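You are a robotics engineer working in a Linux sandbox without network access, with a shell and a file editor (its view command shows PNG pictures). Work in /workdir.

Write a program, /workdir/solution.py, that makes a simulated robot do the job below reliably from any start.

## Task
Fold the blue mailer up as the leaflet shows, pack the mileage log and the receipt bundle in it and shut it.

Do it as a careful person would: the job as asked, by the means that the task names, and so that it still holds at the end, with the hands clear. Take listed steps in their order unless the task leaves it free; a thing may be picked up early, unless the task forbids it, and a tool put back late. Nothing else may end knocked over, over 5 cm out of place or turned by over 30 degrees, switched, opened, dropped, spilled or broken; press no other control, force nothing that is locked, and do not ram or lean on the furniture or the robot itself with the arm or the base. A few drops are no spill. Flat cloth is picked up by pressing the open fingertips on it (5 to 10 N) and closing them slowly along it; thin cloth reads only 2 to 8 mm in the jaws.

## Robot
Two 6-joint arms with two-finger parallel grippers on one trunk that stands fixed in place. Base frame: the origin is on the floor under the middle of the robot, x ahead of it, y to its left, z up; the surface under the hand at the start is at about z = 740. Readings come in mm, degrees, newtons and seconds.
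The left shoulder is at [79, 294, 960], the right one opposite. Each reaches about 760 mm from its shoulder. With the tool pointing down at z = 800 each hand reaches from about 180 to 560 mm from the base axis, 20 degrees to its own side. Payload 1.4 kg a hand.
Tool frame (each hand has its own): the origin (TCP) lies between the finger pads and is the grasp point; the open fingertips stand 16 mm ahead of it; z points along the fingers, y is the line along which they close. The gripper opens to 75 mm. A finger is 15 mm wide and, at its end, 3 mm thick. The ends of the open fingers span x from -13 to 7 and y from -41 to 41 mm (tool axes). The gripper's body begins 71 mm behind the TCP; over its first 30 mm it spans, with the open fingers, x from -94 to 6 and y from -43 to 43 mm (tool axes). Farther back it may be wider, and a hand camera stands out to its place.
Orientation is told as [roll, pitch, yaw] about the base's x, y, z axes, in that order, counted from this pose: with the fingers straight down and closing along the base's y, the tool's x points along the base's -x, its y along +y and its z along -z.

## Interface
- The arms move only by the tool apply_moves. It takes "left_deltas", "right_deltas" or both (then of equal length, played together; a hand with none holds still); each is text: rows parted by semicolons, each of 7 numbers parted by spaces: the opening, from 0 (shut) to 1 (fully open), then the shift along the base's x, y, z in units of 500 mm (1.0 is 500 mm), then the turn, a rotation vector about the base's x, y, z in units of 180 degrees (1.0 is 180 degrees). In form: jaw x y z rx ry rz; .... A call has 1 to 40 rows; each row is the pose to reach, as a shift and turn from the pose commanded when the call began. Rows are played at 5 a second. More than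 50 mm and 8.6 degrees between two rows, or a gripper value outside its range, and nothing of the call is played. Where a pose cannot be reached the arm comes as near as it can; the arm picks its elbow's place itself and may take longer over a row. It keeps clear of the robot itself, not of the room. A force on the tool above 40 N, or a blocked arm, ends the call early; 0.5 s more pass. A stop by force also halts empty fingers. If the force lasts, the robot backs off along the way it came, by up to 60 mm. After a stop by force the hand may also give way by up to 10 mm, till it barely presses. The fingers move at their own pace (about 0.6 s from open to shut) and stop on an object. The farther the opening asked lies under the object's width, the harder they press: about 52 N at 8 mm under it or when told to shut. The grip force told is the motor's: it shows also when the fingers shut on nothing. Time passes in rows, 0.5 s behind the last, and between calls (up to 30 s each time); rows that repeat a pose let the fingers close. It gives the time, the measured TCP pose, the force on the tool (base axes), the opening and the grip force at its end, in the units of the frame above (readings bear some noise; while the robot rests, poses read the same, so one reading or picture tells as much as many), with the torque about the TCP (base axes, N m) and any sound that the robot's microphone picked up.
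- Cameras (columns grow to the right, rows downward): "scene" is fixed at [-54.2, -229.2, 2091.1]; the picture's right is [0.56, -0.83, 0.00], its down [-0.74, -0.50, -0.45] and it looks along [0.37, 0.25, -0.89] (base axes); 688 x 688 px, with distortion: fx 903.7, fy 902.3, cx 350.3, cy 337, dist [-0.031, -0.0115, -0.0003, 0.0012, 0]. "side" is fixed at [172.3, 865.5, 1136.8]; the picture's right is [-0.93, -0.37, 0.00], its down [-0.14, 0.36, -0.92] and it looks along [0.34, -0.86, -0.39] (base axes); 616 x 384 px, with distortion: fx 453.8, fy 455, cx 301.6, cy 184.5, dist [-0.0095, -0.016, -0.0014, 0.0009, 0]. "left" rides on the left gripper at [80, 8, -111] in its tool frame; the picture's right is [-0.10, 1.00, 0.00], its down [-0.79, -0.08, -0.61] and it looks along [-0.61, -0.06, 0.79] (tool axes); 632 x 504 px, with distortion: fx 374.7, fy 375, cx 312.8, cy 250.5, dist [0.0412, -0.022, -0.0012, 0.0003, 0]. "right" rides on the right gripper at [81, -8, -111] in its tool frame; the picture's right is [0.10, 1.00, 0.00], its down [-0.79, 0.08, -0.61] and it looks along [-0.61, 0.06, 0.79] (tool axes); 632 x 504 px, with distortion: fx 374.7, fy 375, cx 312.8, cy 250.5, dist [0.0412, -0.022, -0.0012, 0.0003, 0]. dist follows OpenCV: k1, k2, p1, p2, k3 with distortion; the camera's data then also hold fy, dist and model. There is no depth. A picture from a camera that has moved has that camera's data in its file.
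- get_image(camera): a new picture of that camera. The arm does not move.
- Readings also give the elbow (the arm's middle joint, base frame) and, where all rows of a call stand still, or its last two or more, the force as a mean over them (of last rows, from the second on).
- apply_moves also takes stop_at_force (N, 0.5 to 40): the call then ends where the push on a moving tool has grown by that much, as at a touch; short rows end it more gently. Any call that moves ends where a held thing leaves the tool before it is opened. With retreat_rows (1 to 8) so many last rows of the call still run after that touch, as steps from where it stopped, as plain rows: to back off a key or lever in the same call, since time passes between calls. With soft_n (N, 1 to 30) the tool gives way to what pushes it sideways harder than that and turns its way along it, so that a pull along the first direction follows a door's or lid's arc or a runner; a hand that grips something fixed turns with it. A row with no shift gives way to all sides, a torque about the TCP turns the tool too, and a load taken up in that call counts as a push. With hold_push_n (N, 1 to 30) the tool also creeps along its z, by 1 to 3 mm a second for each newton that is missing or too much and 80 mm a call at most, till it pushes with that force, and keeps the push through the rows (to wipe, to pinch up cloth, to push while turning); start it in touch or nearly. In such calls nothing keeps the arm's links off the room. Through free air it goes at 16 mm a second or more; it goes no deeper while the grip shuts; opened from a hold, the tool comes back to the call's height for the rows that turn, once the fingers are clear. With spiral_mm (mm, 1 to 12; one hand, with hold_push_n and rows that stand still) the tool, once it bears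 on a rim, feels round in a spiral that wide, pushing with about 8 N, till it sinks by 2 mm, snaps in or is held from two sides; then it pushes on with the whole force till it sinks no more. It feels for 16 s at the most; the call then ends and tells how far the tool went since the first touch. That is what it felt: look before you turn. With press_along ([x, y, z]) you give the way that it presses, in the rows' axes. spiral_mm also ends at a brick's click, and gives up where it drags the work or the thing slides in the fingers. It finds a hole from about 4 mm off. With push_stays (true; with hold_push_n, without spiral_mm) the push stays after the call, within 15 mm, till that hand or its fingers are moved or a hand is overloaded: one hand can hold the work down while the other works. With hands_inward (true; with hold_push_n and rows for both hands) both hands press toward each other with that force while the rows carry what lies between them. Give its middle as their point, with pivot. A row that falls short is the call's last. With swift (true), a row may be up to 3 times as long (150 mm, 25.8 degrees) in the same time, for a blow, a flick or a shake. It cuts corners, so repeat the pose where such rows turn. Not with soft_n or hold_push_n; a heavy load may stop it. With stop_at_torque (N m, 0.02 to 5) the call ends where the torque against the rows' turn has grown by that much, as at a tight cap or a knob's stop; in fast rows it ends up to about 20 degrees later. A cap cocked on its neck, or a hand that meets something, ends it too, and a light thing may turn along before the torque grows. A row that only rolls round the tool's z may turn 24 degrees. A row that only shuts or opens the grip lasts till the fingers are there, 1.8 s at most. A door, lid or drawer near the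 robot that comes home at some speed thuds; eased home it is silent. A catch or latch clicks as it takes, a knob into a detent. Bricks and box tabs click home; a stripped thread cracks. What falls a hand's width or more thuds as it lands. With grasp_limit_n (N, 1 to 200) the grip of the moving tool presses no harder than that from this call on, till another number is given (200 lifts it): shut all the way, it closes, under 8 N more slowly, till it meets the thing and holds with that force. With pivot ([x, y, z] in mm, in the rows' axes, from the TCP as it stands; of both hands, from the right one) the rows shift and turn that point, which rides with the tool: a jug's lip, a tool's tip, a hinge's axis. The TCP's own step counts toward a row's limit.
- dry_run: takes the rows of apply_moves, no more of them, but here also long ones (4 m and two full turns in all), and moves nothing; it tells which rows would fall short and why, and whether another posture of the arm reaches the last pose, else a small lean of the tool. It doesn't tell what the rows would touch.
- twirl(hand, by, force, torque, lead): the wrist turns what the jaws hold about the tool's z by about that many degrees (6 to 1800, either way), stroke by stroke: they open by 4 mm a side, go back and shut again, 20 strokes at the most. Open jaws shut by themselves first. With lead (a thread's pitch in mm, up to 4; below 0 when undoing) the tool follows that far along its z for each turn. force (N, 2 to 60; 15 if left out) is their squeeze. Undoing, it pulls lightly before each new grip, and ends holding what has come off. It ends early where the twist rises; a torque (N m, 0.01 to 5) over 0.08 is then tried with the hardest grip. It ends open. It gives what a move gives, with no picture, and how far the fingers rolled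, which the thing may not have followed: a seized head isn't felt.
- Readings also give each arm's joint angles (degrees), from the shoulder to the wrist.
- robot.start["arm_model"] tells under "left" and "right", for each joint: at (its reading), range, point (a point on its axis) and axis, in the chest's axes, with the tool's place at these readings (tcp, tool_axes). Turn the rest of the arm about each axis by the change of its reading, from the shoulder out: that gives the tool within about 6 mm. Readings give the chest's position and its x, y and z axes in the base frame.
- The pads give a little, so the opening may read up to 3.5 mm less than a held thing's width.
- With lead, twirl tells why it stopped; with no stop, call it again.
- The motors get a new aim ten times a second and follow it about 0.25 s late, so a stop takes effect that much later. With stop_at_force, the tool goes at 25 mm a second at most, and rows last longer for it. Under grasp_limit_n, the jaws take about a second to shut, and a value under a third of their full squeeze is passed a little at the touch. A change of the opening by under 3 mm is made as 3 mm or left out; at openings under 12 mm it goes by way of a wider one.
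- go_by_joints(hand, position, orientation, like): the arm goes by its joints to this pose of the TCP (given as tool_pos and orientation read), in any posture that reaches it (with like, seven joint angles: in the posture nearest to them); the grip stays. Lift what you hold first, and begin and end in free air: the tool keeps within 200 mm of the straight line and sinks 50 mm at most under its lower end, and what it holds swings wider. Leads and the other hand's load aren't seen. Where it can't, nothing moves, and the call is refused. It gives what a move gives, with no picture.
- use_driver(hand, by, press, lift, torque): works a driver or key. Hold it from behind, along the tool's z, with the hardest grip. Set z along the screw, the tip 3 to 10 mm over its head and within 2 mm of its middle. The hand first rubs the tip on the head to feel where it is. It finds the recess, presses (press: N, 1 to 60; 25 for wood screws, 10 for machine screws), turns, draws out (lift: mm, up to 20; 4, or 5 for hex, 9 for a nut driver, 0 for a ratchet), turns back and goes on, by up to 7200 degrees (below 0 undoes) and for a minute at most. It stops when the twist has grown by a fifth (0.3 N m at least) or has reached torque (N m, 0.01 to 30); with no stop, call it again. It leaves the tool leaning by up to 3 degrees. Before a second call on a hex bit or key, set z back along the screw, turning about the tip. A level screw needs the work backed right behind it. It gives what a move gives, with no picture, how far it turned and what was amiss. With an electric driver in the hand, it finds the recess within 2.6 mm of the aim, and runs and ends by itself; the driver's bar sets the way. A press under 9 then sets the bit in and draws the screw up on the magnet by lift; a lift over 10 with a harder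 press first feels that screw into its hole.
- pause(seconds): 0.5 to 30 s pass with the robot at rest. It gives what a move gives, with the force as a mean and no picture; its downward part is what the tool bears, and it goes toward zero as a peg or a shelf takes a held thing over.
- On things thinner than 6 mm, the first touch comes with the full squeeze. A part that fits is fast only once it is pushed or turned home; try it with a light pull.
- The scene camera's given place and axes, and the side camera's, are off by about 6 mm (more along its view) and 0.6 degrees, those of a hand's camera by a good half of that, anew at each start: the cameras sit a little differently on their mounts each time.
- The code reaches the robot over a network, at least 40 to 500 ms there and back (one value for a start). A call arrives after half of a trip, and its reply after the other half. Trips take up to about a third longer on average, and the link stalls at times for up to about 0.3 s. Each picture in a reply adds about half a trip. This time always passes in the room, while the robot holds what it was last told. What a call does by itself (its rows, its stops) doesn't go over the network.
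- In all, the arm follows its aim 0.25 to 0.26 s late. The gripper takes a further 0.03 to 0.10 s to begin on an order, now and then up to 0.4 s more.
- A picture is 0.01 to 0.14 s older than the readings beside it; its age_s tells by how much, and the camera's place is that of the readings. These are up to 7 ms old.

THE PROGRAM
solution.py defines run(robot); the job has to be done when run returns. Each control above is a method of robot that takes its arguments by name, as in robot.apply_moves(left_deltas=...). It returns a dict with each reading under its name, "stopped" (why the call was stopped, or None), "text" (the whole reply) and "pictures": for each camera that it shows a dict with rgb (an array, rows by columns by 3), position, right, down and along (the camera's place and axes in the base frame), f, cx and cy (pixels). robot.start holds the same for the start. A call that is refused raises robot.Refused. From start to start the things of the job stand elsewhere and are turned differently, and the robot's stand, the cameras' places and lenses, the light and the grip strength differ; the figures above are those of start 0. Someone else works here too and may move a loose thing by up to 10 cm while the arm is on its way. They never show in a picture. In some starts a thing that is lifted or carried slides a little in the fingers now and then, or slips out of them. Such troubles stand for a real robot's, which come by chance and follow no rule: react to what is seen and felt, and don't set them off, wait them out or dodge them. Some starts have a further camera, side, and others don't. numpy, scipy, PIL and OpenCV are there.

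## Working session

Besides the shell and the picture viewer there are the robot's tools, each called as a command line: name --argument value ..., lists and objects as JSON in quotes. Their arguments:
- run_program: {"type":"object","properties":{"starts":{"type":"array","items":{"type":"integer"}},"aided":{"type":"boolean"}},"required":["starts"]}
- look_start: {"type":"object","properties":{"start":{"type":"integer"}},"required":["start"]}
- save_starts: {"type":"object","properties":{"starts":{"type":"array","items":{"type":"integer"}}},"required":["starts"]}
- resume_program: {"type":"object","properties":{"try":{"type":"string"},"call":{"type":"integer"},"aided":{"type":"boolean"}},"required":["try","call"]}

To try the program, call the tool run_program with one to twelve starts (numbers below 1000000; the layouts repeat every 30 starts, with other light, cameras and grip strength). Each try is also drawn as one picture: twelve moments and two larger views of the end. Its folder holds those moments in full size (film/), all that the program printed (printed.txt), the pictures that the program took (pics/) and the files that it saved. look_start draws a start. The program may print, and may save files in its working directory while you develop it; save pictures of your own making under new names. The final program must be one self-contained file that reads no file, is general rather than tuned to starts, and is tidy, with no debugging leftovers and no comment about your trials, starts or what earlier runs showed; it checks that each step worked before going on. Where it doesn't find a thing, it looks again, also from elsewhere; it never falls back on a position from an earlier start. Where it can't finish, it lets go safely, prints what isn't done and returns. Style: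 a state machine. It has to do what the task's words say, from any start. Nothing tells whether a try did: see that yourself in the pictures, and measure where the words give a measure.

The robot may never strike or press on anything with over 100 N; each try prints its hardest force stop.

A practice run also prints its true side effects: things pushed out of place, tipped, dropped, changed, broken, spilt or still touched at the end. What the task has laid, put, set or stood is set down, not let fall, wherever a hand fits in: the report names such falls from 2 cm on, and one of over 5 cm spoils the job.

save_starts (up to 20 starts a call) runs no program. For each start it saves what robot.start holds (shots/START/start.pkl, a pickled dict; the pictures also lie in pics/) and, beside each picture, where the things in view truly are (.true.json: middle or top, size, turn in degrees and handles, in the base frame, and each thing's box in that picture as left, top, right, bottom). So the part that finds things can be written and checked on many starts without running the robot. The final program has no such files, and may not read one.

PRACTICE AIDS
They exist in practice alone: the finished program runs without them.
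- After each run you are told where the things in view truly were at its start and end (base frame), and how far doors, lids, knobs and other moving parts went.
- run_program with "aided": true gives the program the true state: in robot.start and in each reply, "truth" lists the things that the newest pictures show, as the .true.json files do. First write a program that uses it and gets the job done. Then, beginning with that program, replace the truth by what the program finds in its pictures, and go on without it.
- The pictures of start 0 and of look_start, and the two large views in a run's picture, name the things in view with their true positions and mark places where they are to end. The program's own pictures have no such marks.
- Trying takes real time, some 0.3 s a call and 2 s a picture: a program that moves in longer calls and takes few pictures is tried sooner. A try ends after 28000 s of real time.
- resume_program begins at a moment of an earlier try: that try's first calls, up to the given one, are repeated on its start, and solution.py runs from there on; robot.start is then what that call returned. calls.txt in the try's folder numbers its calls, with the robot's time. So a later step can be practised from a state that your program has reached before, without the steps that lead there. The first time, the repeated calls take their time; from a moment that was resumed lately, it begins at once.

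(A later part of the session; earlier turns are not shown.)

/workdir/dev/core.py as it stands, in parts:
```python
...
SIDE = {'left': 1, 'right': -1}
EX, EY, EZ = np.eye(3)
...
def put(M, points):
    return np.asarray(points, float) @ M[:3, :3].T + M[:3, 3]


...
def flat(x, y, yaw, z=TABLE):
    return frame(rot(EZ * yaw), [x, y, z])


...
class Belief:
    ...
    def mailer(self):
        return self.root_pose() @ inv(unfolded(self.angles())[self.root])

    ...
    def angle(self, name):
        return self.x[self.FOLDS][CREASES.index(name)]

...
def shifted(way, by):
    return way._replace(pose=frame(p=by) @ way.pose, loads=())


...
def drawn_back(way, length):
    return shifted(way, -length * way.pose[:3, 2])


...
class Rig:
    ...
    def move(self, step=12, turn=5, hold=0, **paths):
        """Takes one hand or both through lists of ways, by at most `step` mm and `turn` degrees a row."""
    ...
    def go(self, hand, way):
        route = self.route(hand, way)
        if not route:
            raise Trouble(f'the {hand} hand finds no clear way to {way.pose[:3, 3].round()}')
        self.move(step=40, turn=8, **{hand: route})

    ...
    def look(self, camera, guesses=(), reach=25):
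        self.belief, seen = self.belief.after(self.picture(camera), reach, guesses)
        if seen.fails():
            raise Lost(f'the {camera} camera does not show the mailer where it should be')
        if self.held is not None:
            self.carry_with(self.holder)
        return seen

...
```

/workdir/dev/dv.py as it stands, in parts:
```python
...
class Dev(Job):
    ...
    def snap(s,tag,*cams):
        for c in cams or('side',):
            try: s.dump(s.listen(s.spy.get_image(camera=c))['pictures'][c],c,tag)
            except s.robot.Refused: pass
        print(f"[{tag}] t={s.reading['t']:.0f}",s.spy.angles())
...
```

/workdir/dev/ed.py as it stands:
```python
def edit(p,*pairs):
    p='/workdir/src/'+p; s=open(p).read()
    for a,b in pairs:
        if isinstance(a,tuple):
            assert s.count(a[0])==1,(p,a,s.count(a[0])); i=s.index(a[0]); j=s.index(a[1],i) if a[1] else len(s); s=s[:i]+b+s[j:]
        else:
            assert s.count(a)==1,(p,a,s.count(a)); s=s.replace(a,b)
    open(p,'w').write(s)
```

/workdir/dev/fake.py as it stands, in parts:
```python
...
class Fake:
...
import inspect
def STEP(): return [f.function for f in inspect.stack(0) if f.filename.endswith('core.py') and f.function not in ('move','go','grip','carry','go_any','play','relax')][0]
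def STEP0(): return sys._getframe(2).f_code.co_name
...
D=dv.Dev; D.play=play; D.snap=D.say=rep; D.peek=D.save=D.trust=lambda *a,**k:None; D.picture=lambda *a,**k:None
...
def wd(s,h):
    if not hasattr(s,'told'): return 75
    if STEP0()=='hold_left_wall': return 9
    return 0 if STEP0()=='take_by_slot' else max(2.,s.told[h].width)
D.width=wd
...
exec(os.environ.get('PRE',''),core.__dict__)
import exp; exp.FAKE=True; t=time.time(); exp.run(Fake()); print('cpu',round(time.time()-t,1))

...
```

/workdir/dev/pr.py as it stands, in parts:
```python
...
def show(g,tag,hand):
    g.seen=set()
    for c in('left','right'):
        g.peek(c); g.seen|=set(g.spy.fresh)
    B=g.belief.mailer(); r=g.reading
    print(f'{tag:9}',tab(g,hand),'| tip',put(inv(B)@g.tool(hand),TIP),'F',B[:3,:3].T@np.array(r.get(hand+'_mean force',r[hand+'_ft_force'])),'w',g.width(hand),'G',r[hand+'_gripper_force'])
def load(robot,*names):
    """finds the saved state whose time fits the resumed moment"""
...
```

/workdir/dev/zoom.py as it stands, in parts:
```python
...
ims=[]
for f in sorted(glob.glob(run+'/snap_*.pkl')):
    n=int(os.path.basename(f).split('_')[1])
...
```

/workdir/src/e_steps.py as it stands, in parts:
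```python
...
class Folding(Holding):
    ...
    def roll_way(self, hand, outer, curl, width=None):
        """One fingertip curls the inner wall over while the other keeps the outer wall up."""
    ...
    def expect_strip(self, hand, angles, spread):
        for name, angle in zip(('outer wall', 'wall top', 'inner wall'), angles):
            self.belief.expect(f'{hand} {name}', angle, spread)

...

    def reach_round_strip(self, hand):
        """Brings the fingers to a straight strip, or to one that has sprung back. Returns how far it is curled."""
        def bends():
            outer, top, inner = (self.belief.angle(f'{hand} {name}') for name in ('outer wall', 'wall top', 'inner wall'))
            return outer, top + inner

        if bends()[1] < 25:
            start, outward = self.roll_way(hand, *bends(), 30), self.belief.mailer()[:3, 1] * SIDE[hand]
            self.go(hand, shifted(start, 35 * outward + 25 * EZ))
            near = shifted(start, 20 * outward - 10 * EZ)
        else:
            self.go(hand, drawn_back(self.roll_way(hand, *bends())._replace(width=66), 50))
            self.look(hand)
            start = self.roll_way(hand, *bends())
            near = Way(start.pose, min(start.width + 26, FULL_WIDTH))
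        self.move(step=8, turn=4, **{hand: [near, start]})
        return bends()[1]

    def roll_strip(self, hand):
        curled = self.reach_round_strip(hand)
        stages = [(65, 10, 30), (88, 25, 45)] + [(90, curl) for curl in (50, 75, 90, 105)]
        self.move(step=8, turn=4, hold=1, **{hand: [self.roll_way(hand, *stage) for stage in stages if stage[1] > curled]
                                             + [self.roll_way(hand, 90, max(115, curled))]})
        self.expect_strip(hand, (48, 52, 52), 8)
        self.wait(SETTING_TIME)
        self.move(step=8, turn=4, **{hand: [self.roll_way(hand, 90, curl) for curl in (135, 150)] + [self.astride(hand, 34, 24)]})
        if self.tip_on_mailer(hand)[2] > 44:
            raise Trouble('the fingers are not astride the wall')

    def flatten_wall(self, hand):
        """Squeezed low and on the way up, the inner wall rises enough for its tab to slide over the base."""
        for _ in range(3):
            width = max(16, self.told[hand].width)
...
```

View /workdir/pics/v.png

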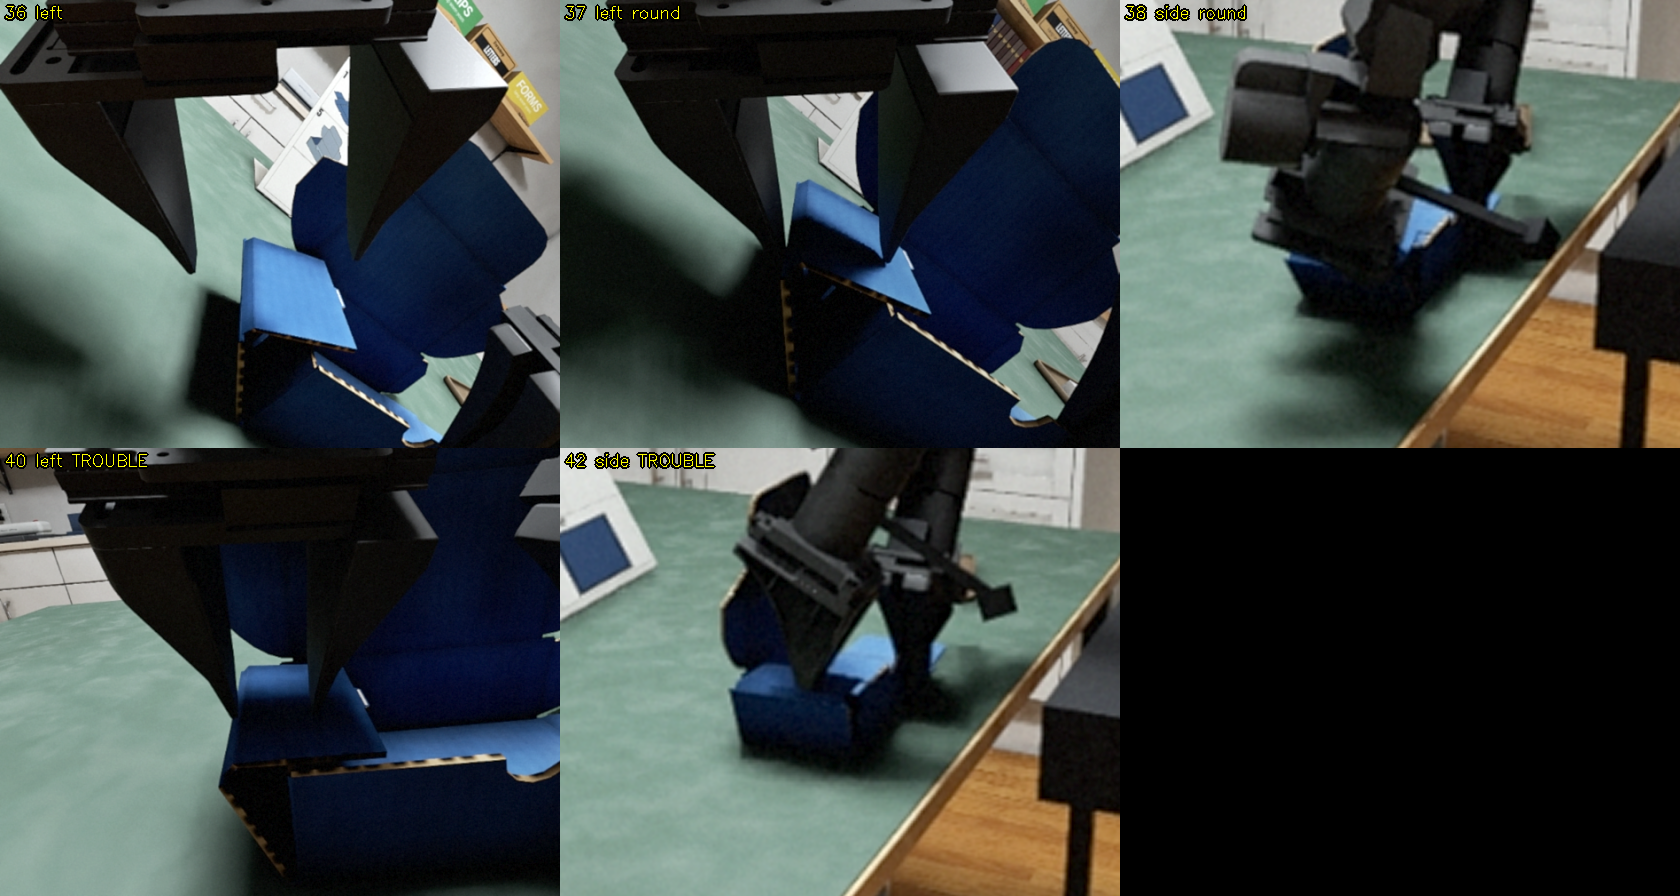

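```bash
cd /workdir/dev; cat > e1.py <<'E'
from ed import edit
edit('e_steps.py',
(("    def reach_round_strip(self, hand):","        self.expect_strip(hand, (48, 52, 52), 8)"),
'''    def roll_strip(self, hand):
        """The strip is straight, or has sprung back from an earlier try. The outer wall has to be up before it is curled."""
        outer, top, inner = (self.belief.angle(f'{hand} {name}') for name in ('outer wall', 'wall top', 'inner wall'))
        if top + inner < 25:
            start, outward = self.roll_way(hand, outer, top + inner, 30), self.belief.mailer()[:3, 1] * SIDE[hand]
            self.go(hand, shifted(start, 35 * outward + 25 * EZ))
            ways = [shifted(start, 20 * outward - 10 * EZ), start, self.roll_way(hand, 65, 10, 30), self.roll_way(hand, 88, 25, 45)]
        else:
            self.go(hand, drawn_back(self.roll_way(hand, outer, 70, 62), 40))
            self.look(hand)
            ways = [self.roll_way(hand, angle, 70, width) for angle, width in ((outer, 62), (70, 56), (90, None))]
        self.move(step=8, turn=4, hold=1, **{hand: ways + [self.roll_way(hand, 90, curl) for curl in (50, 75, 90, 105, 115)
                                                           if curl > top + inner - 35]})
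'''))
E
python3 e1.py; python3 mk.py
python3 - <<'E'
s=open('fake.py').read()
s=s.replace("import exp; exp.FAKE=True; t=time.time(); exp.run(Fake())","t=time.time(); D(Fake()).run()")
s=s.replace("    if STEP0()=='hold_left_wall': return 9\n","    if STEP0() in('pinch','flatten_wall'): return 9\n")
s=s.replace("'play','relax')][0]","'play','relax','pinch')][0]")
open('fake.py','w').write(s)
E
python3 fake.py 20 | uniq | tail -32 | cut -c1-160; cat > exp.py <<'E'
from pr import *
def run(robot):
    g=load(robot,'094_start3','094_start20'); g.until='llock'; g.troubles=3
    f=g.roll_strip
    def roll(hand):
        try: f(hand)
        finally: show(g,'rolled',hand)
    g.roll_strip=roll
    f2=g.wait
    def rr(t):
        show(g,'wait','left'); g.snap('wait','left','side'); f2(t)
    g.wait=rr
    g.run(g.work)
E
```

```text
LEAFLET lift_blank left 0
LEAFLET lift_blank left 5
bw t=122  R [-26.   -0.    1.5] q[ 49   2 121  -3  94 -55]: b=-2f fw=-3b lfe=-2f gap 232
fw t=153  R [-55.4 -48.   14.8] q[ 19   6 143 -49  34 -53]: fw=-2f rfe=4f gap 399
lears t=198  R [-46.5 -48.   17.5] q[ 57  64  65  37  71 -39]: fw=-2f rfe=4f gap 89
lraise t=224  L [-43.3  87.7 126.3] q[ -7  -8 135  33  87  -2]:   R [-46.2 -48.   17.5] q[ 58  63  67  34  73 -32]: fw=-3f rfe=4f gap 39
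rbw t=233  L [ 28.7 134.3 157.1] q[-30  34  86  72  53 -17]:   R [-46.2 -48.   17.5] q[ 58  63  67  34  73 -32]: fw=-3f rfe=4f gap 81
llock t=318  L [-24.  78.  74.] q[ -7   5 136  22  89  25]:   R [-46.7 -48.   17.5] q[ 58  61  69  32  75 -32]: fw=-3f rfe=4f gap 34
rears t=379  L [-20.8  79.9  25. ] q[ -8  21 133  14  81 -28]: l=0f lfe=-2f llw=-0f low=-5f lwt=-5f liw=-5f gap 608
rraise t=407  L [-20.8  79.9  25. ] q[ 15  17 139  10  95  14]: l=0f lfe=-2f llw=-0f low=-5f lwt=-5f liw=-5f  R [-43.4 -87.7 126.3] q[ 56  34  82  51 105  54]: 
rlock t=509  L [-20.8  79.9  25. ] q[ 15  17 139  10  95  14]: l=0f lfe=-2f llw=-0f low=-5f lwt=-5f liw=-5f  R [-24. -78.  74.] q[ 53  40  84  45 103  80]:  gap
log t=561 gap 555
bundle t=596 gap 556
rwing t=632  L [46.5 50.  93. ] q[ -9  40 110  44  42  71]: l=-2f llw=-2f  R [  35.9 -122.7  118.7] q[ 27  22 131 -24  37 -33]:  gap 136
tuck t=650  L [46.5 50.  93. ] q[ -9  40 110  44  42  71]: l=-2f llw=-2f  R [ 40.6 -40.7 216.3] q[ 46  34  66  53  68 -36]:  gap 80
lwing t=700  L [ 35.9 115.8 130.8] q[-20  39 102  65  43  56]:   R [-46.5 -42.   11. ] q[ 59  51  86  35  83 -27]: fw=-2f rlw=3b gap 39
shut t=771 gap 555
The mailer is folded, packed and shut.
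cpu 6.4
```

resume_program --try "094_start20" --call 132 --aided true

```text
start 20: the program ran to its end; ended at 354 s after 22 calls; force stops 0; side effects: records box front is still touched; picture: runs/101_start20/film.png
truly, at the start (base frame, mm): blue mailer middle [389.0, 226.0, 741.0], turned -56.0 degrees; mileage log middle [447.0, -178.0, 752.0], turned 111.0 degrees; blue mailer inside top [392.0, 228.0, 743.0], turned -56.0 degrees; receipt bundle middle [543.0, -149.0, 752.0], turned 102.0 degrees; blue mailer front wall middle [328.0, 184.0, 741.0], turned to 0.0 degrees (shut 90.0, open 0.0); blue mailer left front ear middle [272.0, 268.0, 741.0], turned to -0.0 degrees (shut 90.0, open 0.0); blue mailer left outer wall middle [326.0, 318.0, 741.0], turned to -0.0 degrees (shut 90.0, open 0.0); blue mailer left wall top middle [309.0, 343.0, 741.0], turned to -0.0 degrees (shut 90.0, open 0.0); blue mailer back wall middle [450.0, 268.0, 741.0], turned to -0.0 degrees (shut 90.0, open 0.0); blue mailer left back ear middle [392.0, 349.0, 741.0], turned to 0.0 degrees (shut 90.0, open 0.0); blue mailer left inner wall middle [292.0, 368.0, 741.0], turned to -0.0 degrees (shut 90.0, open 0.0); blue mailer right front ear middle [385.0, 103.0, 741.0], turned to -0.0 degrees (shut 90.0, open 0.0); blue mailer right outer wall middle [451.0, 134.0, 741.0], turned to -0.0 degrees (shut 90.0, open 0.0); blue mailer right back ear middle [505.0, 184.0, 741.0], turned to 0.0 degrees (shut 90.0, open 0.0); blue mailer right wall top middle [469.0, 109.0, 741.0], turned to -0.0 degrees (shut 90.0, open 0.0); blue mailer left lid wing middle [458.0, 384.0, 741.0], turned to 0.0 degrees (shut 90.0, open 0.0)
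truly, at the end (base frame, mm): blue mailer middle [376.0, 237.0, 742.0], turned -87.0 degrees; mileage log middle [447.0, -178.0, 752.0], turned 111.0 degrees; blue mailer inside top [380.0, 237.0, 743.0], turned -87.0 degrees; receipt bundle middle [543.0, -149.0, 752.0], turned 102.0 degrees; blue mailer left wall top middle [372.0, 317.0, 796.0], turned to 95.1 degrees (shut 90.0, open 0.0); blue mailer right front ear middle [335.0, 134.0, 767.0], turned to -0.0 degrees (shut 90.0, open 0.0); blue mailer front wall middle [329.0, 234.0, 769.0], turned to 87.5 degrees (shut 90.0, open 0.0); blue mailer left front ear middle [344.0, 315.0, 768.0], turned to 89.3 degrees (shut 90.0, open 0.0); blue mailer left inner wall middle [372.0, 313.0, 769.0], turned to 84.2 degrees (shut 90.0, open 0.0); blue mailer left outer wall middle [371.0, 320.0, 769.0], turned to 89.5 degrees (shut 90.0, open 0.0); blue mailer left lid wing middle [419.0, 331.0, 841.0], turned to 0.7 degrees (shut 90.0, open 0.0); blue mailer left back ear middle [399.0, 318.0, 768.0], turned to 89.4 degrees (shut 90.0, open 0.0); blue mailer right outer wall middle [383.0, 126.0, 742.0], turned to 0.9 degrees (shut 90.0, open 0.0); blue mailer right wall top middle [385.0, 95.0, 742.0], turned to 0.0 degrees (shut 90.0, open 0.0); blue mailer back wall middle [423.0, 239.0, 769.0], turned to 88.7 degrees (shut 90.0, open 0.0); blue mailer lid middle [425.0, 239.0, 842.0], turned to 0.4 degrees (shut 90.0, open 0.0)
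truly, parts that move: blue mailer front wall turns from 90 (shut) to 0 (open) degrees: 0 at the start, 0 to 88.7 on the way, 87.5 at the end; blue mailer left front ear turns from 90 (shut) to 0 (open) degrees: -0 at the start, -0 to 89.5 on the way, 89.3 at the end; blue mailer left outer wall turns from 90 (shut) to 0 (open) degrees: -0 at the start, -0 to 90 on the way, 89.5 at the end; blue mailer left wall top turns from 90 (shut) to 0 (open) degrees: -0 at the start, -0 to 95.1 on the way, 95.1 at the end; blue mailer back wall turns from 90 (shut) to 0 (open) degrees: -0 at the start, -0 to 89.1 on the way, 88.7 at the end; blue mailer left back ear turns from 90 (shut) to 0 (open) degrees: 0 at the start, 0 to 89.5 on the way, 89.4 at the end; blue mailer left inner wall turns from 90 (shut) to 0 (open) degrees: -0 at the start, -0 to 101.9 on the way, 84.2 at the end; blue mailer right front ear turns from 90 (shut) to 0 (open) degrees: -0 at the start, -0 to -0 on the way, -0 at the end
```

```bash
cd /workdir; cat runs/101*/log.txt | cut -c1-220
```

```text
loaded 094_start20 pre_llock_132 0.3
CP pre_llock call 132 t 313.9
  look 36 left 123/131 at [374.4 237.  741.5] 5 tilt 0 fw=87 bw=89 lfe=89 lbe=88 low=52 lwt=55 liw=53 rbe=-29 | TRUE box [378, 237, 741] 4 tilt 0 fw=87 bw=89 lfe=89 lbe=89 low=52 lwt=58 liw=50 rbe=-23 row=1 
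wait      fw  86.8  bw  88.8  ow  87.1  wt  70.2  iw  59.4  tab y 34.6 z 25.4 | tip [-23.6  68.3  38.9] F [ 1.1  0.  -0.2] w 37.9 G 1.0
[wait] t=326 box [378, 237, 741] 4 tilt 0 fw=87 bw=89 lfe=89 lbe=89 low=88 lwt=71 liw=60 row=1
rolled    fw  86.8  bw  88.8  ow  88.4  wt  78.1  iw  83.7  tab y 59.1 z 5.1 | tip [-20.   78.8  29. ] F [ 1.1 -0.3 -1.5] w 23.8 G 0.3
  flat left t=339.5 cmd=6.0 w=8.9 G=30.4 Fz=-5.2 tip=[-20.3  82.6  26.2] clicks=0
   >> 340.8 ['heard: click']
  seat left t=344.8 cmd=10.0 w=9.8 G=0.2 Fz=1.9 tip=[-6.2 81.1 17.2] clicks=1
[llock] t=354 box [376, 237, 742] 3 tilt 0 fw=88 bw=89 lfe=89 lbe=89 low=90 lwt=95 liw=84
```

```bash
cd /workdir; export S='s/\.0([],])/\1/g'; sed -n '/^\[lwing\]/,$p' runs/094_start8/log.txt | cut -c1-330; ls runs/094_start8/snap* | tail -28 | xargs -n1 basename | tr '\n' ' '; python3 dev/sheet.py -r 094_start8 -s 78 99 -c right,side,left -n 4 -w 450
```

```text
[lwing] t=710 box [326, 129, 741] -5 tilt 0 fw=90 bw=90 lbe=89 llw=93 low=90 lwt=91 rfe=89 rbe=89 rlw=90 row=90 rwt=94 riw=85
  look 73 scene 118/151 at [393.1 134.3 741.5] 11 tilt 0 fw=90 bw=90 tf=57 lfe=90 lbe=90 llw=90 low=89 lwt=89 liw=87 rfe=90 rbe=90 rlw=87 row=88 rwt=93 riw=87 | TRUE box [382, 131, 741] 8 tilt 0 fw=90 bw=90 tf=56 lfe=89 lbe=89 llw=93 low=90 lwt=91 liw=88 rlw=90 
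CP pre_shut call 318 t 731.9
  look 74 right 57/77 at [388.  142.1 741.5] 7 tilt 0 fw=90 bw=91 tf=57 lfe=90 lbe=90 llw=89 low=90 lwt=89 liw=87 rfe=90 rbe=90 rlw=87 row=88 rwt=93 riw=87 | TRUE box [382, 131, 741] 8 tilt 0 fw=90 bw=90 tf=56 llw=93 lwt=91 rfe=89 rbe=89 rlw=90 row=90 rwt=94 riw=85 
  look 75 left 75/82 at [393.6 134.6 741.5] 9 tilt 0 fw=91 bw=90 tf=56 lfe=90 lbe=90 llw=91 low=90 lwt=89 liw=87 rfe=90 rbe=90 rlw=87 row=88 rwt=93 riw=87 | TRUE box [382, 131, 741] 8 tilt 0 bw=90 tf=56 lbe=89 llw=93 lwt=91 rfe=89 rbe=89 rlw=90 row=90 rwt=94 riw=85 
!! shut work work>work call 349 snap 86
[TROUBLE] t=805 box [378, 136, 741] 9 tilt 0 fw=89 bw=90 l=79 tf=98 llw=93 low=90 lwt=91 rlw=90 row=90 rwt=94
CP trouble353 call 353 t 805.3
Trouble in trying to shut the lid: the check fails
CP pre_shut_355 call 355 t 808.7
[shut] t=858 box [379, 135, 741] 9 tilt 0 fw=89 bw=90 l=80 tf=97 llw=93 low=90 lwt=91 rlw=90 row=90 rwt=94
The mailer is folded, packed and shut.
snap_065_right.pkl snap_066_scene.pkl snap_067_scene.pkl snap_068_scene.pkl snap_069_right.pkl snap_070_left.pkl snap_071_left.pkl snap_072_scene.pkl snap_073_scene.pkl snap_074_right.pkl snap_075_left.pkl snap_076_right.pkl snap_077_right.pkl snap_078_right.pkl snap_079_right.pkl snap_080_right.pkl snap_081_right.pkl snap_082_right.pkl snap_083_right.pkl snap_084_right.pkl snap_085_right.pkl snap_086_scene.pkl snap_087_left.pkl snap_088_right.pkl snap_089_side.pkl snap_090_right.pkl snap_091_right.pkl snap_092_scene.pkl /workdir/runs/094_start8
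```

View /workdir/pics/v.png

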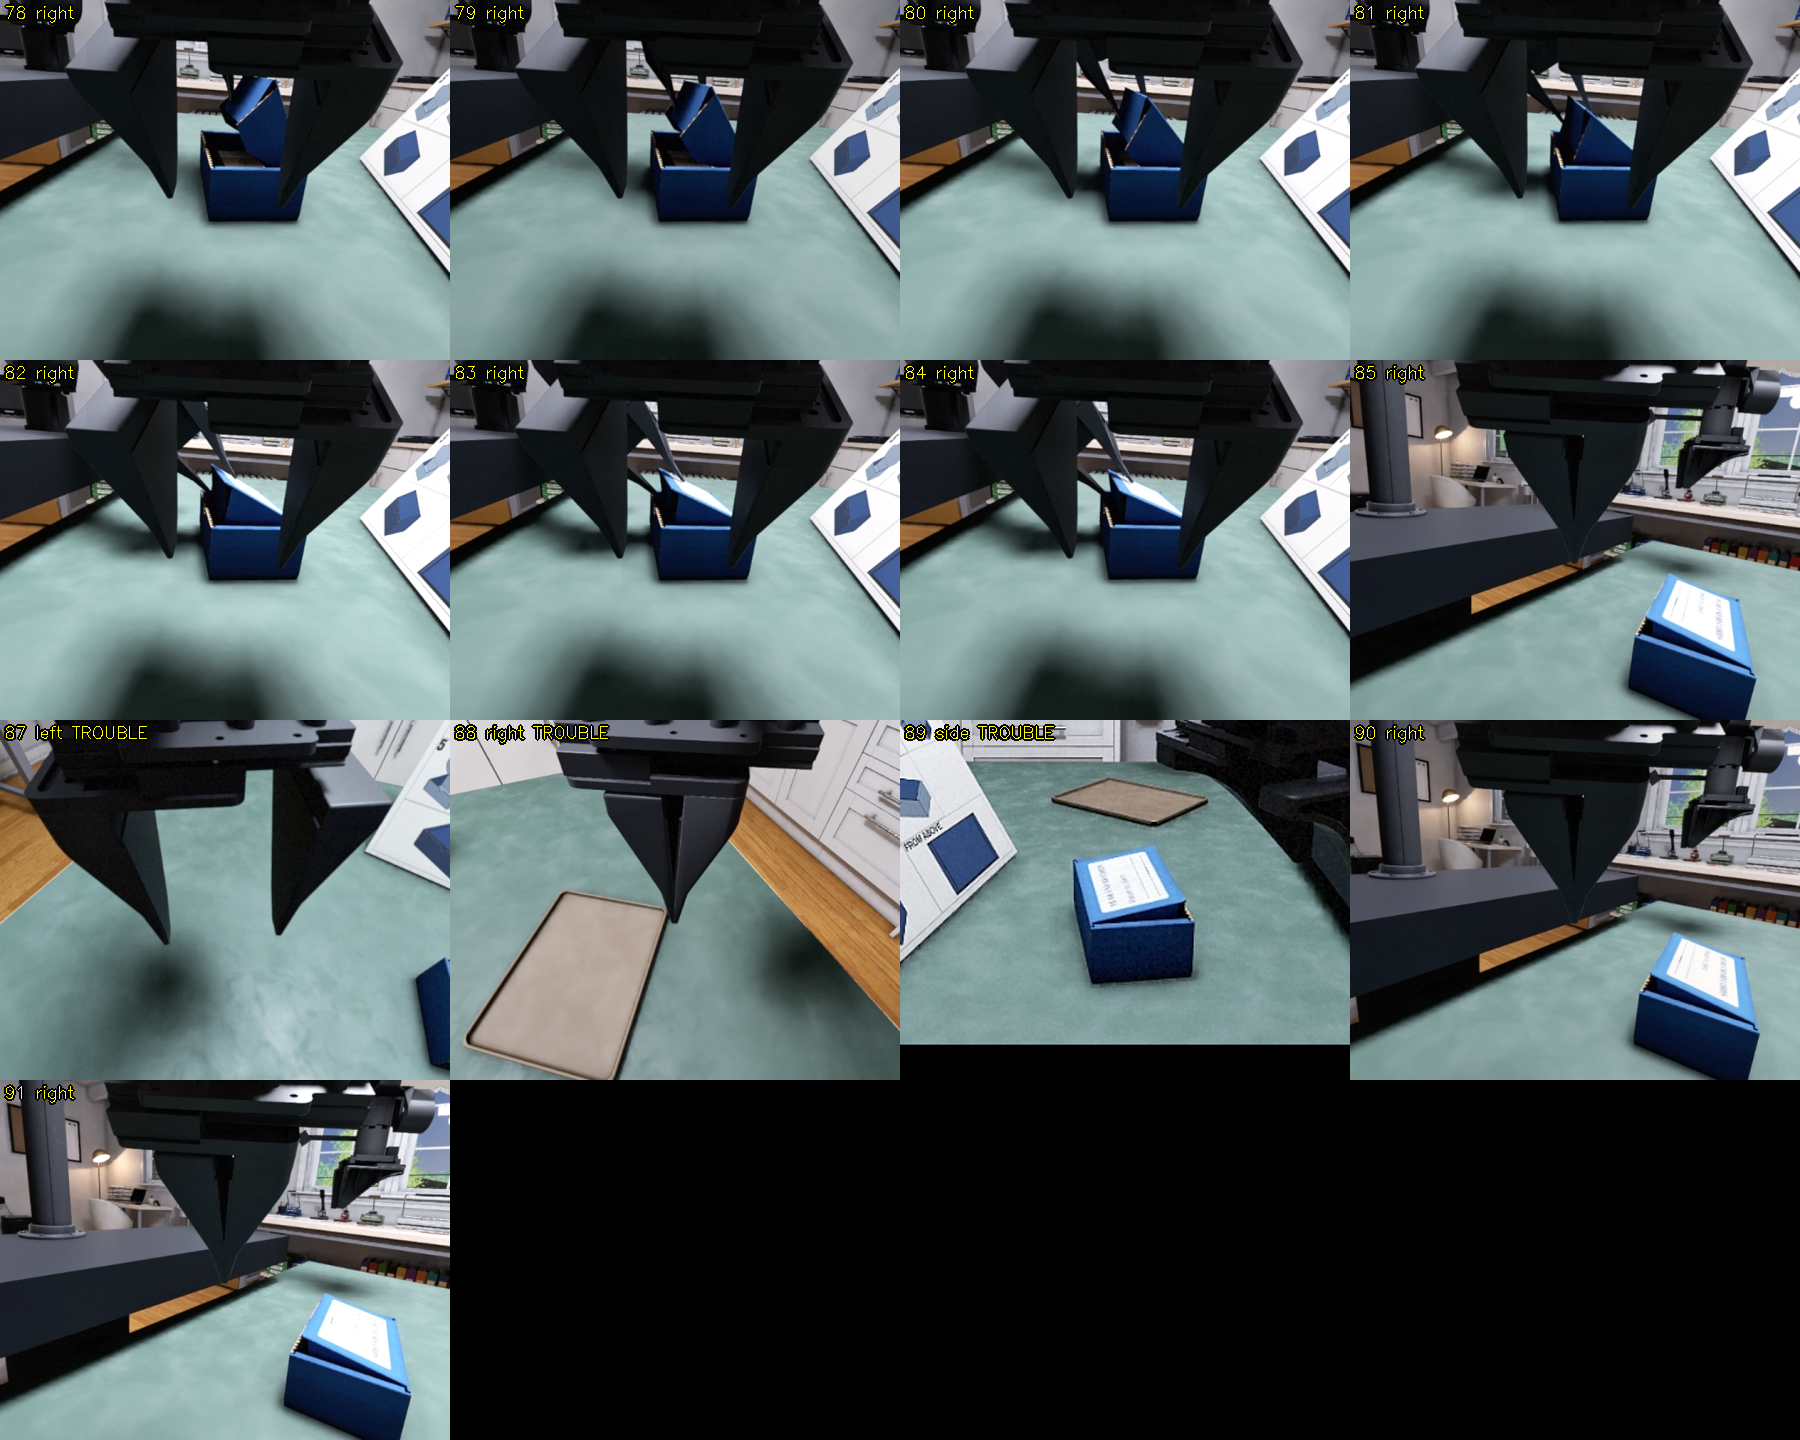

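```bash
cd /workdir/dev; cat > items.py <<'E'
from core import *
import sys,glob,pickle
np.set_printoptions(precision=0,suppress=True)
for run in sys.argv[1:]:
  for d in sorted(glob.glob('/workdir/runs/'+run+'*')):
    last=None; print(d.split('/')[-1])
    for f in sorted(glob.glob(d+'/snap_*.pkl')):
        p=pickle.load(open(f,'rb')); T=p['truth']; m=T.get('blue mailer')
        if not m or 'blue mailer' not in p['fresh']: continue
        B=flat(*m['centre'][:2],m['yaw']+90); o=''
        for n in('mileage log','receipt bundle'):
            if n in p['fresh']:
                c=put(inv(B),T[n]['centre'])
                if norm(c)<90: o+=f" {n[8:]} {c} yaw {(T[n]['yaw']-m['yaw']+90)%180-90:.0f} tilt {T[n].get('tilt',0)}"
        if o and o!=last: print('  ',f[-13:-4],p['tag'],o); last=o
E
python3 items.py 094_start8 094_start1 094_start4 | cut -c1-150
```

```text
094_start8
   049_right   log [-11.  15.  76.] yaw 3 tilt 11
   050_right   log [15. 16. 11.] yaw 4 tilt 0
   055_right   log [15. 16. 11.] yaw 4 tilt 0 bundle [-1.  3. 78.] yaw 1 tilt 11
   056_right   log [15. 16. 11.] yaw 4 tilt 0 bundle [ 2.  7. 27.] yaw 2 tilt 0
   061_right   log [14. 16. 11.] yaw 4 tilt 0 bundle [ 2.  7. 27.] yaw 2 tilt 0
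   062_right   log [15. 16. 11.] yaw 4 tilt 0 bundle [ 2.  7. 27.] yaw 1 tilt 0
   065_right   log [15. 16. 11.] yaw 4 tilt 0 bundle [ 3.  7. 27.] yaw 1 tilt 0
   067_scene   log [14. 16. 11.] yaw 4 tilt 0 bundle [ 2.  7. 27.] yaw 1 tilt 0
   _070_left   log [15. 15. 11.] yaw 4 tilt 0 bundle [ 2.  7. 27.] yaw 1 tilt 0
   _071_left   log [14. 16. 11.] yaw 4 tilt 0 bundle [ 1.  8. 27.] yaw 2 tilt 0
   073_scene   log [14. 16. 11.] yaw 4 tilt 0 bundle [ 1.  7. 27.] yaw 2 tilt 0
   076_right   log [15. 16. 11.] yaw 4 tilt 0 bundle [ 2.  7. 27.] yaw 2 tilt 0
   077_right   log [14. 16. 11.] yaw 4 tilt 0 bundle [ 1.  7. 27.] yaw 2 tilt 0
   078_right   log [14. 16. 11.] yaw 4 tilt 0 bundle [ 1.  8. 27.] yaw 2 tilt 0
   081_right   log [14. 16. 11.] yaw 5 tilt 0 bundle [ 2.  8. 27.] yaw 2 tilt 0
   082_right   log [14. 16. 11.] yaw 5 tilt 0 bundle [ 2.  7. 27.] yaw 2 tilt 0
   084_right   log [14. 15. 11.] yaw 5 tilt 0 bundle [ 2.  7. 27.] yaw 2 tilt 0
   085_right   log [15. 15. 11.] yaw 4 tilt 0 bundle [ 2.  6. 27.] yaw 1 tilt 0
094_start1
   065_right   log [ -6. -10.  79.] yaw 1 tilt 11
   066_right   log [ 9. -8. 11.] yaw 2 tilt 0
   071_right   log [ 9. -8. 11.] yaw 2 tilt 0 bundle [-2. -1. 79.] yaw 4 tilt 12
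   072_right   log [ 6. -6. 11.] yaw 4 tilt 0 bundle [13. -5. 27.] yaw -2 tilt 0
   077_right   log [ 5. -6. 11.] yaw 3 tilt 0 bundle [12. -5. 27.] yaw -3 tilt 0
   078_right   log [ 6. -7. 11.] yaw 3 tilt 0 bundle [12. -6. 27.] yaw -3 tilt 0
   080_right   log [ 6. -6. 11.] yaw 3 tilt 0 bundle [12. -6. 27.] yaw -3 tilt 0
   081_right   log [ 5. -6. 11.] yaw 3 tilt 0 bundle [12. -5. 27.] yaw -3 tilt 0
   083_scene   log [ 5. -7. 11.] yaw 3 tilt 0 bundle [12. -6. 27.] yaw -3 tilt 0
   _086_left   log [ 6. -6. 11.] yaw 3 tilt 0 bundle [12. -5. 27.] yaw -3 tilt 0
   _087_left   log [ 5. -6. 11.] yaw 3 tilt 0 bundle [12. -6. 27.] yaw -3 tilt 0
   089_scene   log [ 6. -6. 11.] yaw 3 tilt 0 bundle [12. -6. 27.] yaw -3 tilt 0
   093_right   log [ 6. -5. 11.] yaw 3 tilt 0 bundle [12. -5. 27.] yaw -3 tilt 0
   095_right   log [ 5. -5. 11.] yaw 3 tilt 0 bundle [12. -5. 27.] yaw -3 tilt 0
   096_right   log [ 6. -6. 11.] yaw 3 tilt 0 bundle [13. -5. 27.] yaw -3 tilt 0
   097_right   log [ 6. -6. 11.] yaw 4 tilt 0 bundle [13. -6. 27.] yaw -3 tilt 0
   098_right   log [ 7. -6. 11.] yaw 3 tilt 0 bundle [14. -7. 27.] yaw -3 tilt 0
   099_right   log [ 7. -6. 11.] yaw 3 tilt 0 bundle [14. -7. 27.] yaw -4 tilt 0
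   100_right   log [ 8. -7. 11.] yaw 3 tilt 0 bundle [14. -8. 27.] yaw -3 tilt 0
094_start4
   049_right   log [-6. -5. 80.] yaw 0 tilt 13
   050_right   log [11.  1. 11.] yaw 0 tilt 0
   055_right   log [11.  1. 11.] yaw 0 tilt 0 bundle [-3.  1. 79.] yaw -1 tilt 13
   056_right   log [11.  1. 11.] yaw 0 tilt 0 bundle [ 6.  4. 27.] yaw 0 tilt 0
   061_right   log [10.  1. 11.] yaw 0 tilt 0 bundle [ 5.  3. 27.] yaw 0 tilt 0
   062_right   log [10.  1. 11.] yaw 0 tilt 0 bundle [ 5.  3. 27.] yaw -1 tilt 0
   064_right   log [11.  1. 11.] yaw 0 tilt 0 bundle [ 6.  4. 27.] yaw -1 tilt 0
   _070_left   log [11.  0. 11.] yaw 0 tilt 0 bundle [ 6.  4. 27.] yaw 0 tilt 0
   _071_left   log [10.  1. 11.] yaw 0 tilt 0 bundle [ 6.  4. 27.] yaw 0 tilt 0
   073_scene   log [10.  1. 11.] yaw 0 tilt 0 bundle [ 6.  3. 27.] yaw -1 tilt 0
   083_right   log [10. -0. 11.] yaw 0 tilt 0 bundle [ 6.  3. 27.] yaw 0 tilt 0
```

```bash
cd /workdir/dev; cat ov.py | head -40; cd ..; python3 dev/sheet.py -r 094_start8 -s 46 57 -c right -n 3 -w 560
```

```text
"""overlay of the stored belief, refitted, on snaps: ov.py run n1 n2 ..."""
import sys,glob,pickle,cv2,numpy as np,os
from core import *
def arms_of(run):
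    N=int(run.split('start')[-1]); st=pickle.load(open(sorted(glob.glob(run+'/state_*.pkl') or glob.glob(f'/workdir/runs/*start{N}/state_*.pkl'))[0],'rb'))[0]; return st['arms']
def load(run,n):
    p=pickle.load(open(glob.glob(f'{run}/snap_{n:03d}_*.pkl')[0],'rb'))
    pic=Picture(p['cam'],p); pic.joints,pic.mount,pic.width=p.get('joints'),p.get('mount'),p.get('width')
    if 'hidden' in p: pic.hidden=np.unpackbits(p['hidden'])[:pic.blue.size].reshape(pic.blue.shape)
    b=Belief(arms_of(run)); b.x,b.cov,b.anchor,b.root=p['x'].copy(),p['cov'].copy(),p['anchor'].copy(),p['root']
    b.slack=p.get('slack',np.where(abs(b.x[Belief.FOLDS])<1,.1,np.where(abs(b.x[Belief.FOLDS]-90)<1.5,1.5,5)))
    if pic.name in HANDS: b.last_joints={pic.name:pic.joints+30}
    return p,pic,b
def draw(pic,b,tag=''):
    e,_=b.edges(pic,b.camera(pic),b.mailer(),b.angles())
    im=np.ascontiguousarray(pic.rgb[...,::-1]); im=(255*(im/255.)**.8).astype(np.uint8); im[pic.hidden>0]=im[pic.hidden>0]*.6+[0,0,60]
    if len(e.panel):
        off,found=find_edges(pic.blue,e.pixels,e.normals,np.full(len(e.panel),4.))
        for u,ok in zip(e.pixels,found&(abs(off)<2)): cv2.circle(im,tuple(u.round().astype(int)),2,(0,255,0) if ok else (0,0,255),-1)
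    if pic.name in HANDS: im=np.ascontiguousarray(im[::-1,::-1])
    else:
        u=pic.project(put(inv(b.camera(pic)),b.mailer()[:3,3])); k=2.2
        im=cv2.warpAffine(im,np.array([[k,0,316-k*u[0]],[0,k,252-k*u[1]]]),(632,504),flags=cv2.INTER_CUBIC)
    cv2.putText(im,tag,(4,18),0,.55,(0,0,0),3);cv2.putText(im,tag,(4,18),0,.55,(0,255,255),1); return im
def show(ims,cols=3,w=520):
    ims=[cv2.resize(i,(w,int(w*.8)),interpolation=cv2.INTER_AREA) for i in ims]; cols=min(cols,len(ims))
    while len(ims)%cols: ims.append(ims[0]*0)
    cv2.imwrite('/workdir/pics/v.png',np.vstack([np.hstack(ims[i:i+cols]) for i in range(0,len(ims),cols)]))
def rdir(r): return sorted(glob.glob('/workdir/runs/'+r+'*'))[-1]
if __name__=='__main__':
    ims=[]
    for a in sys.argv[1:]:
        if ':' in a: r,a=a.split(':'); run=rdir(r)
        p,pic,b=load(run,int(a)); b,(d,m)=b.after(pic,25); ims.append(draw(pic,b,f'{a} {p["cam"]} {m}/{d} {p["tag"]}'))
    show(ims)
/workdir/runs/094_start8
```

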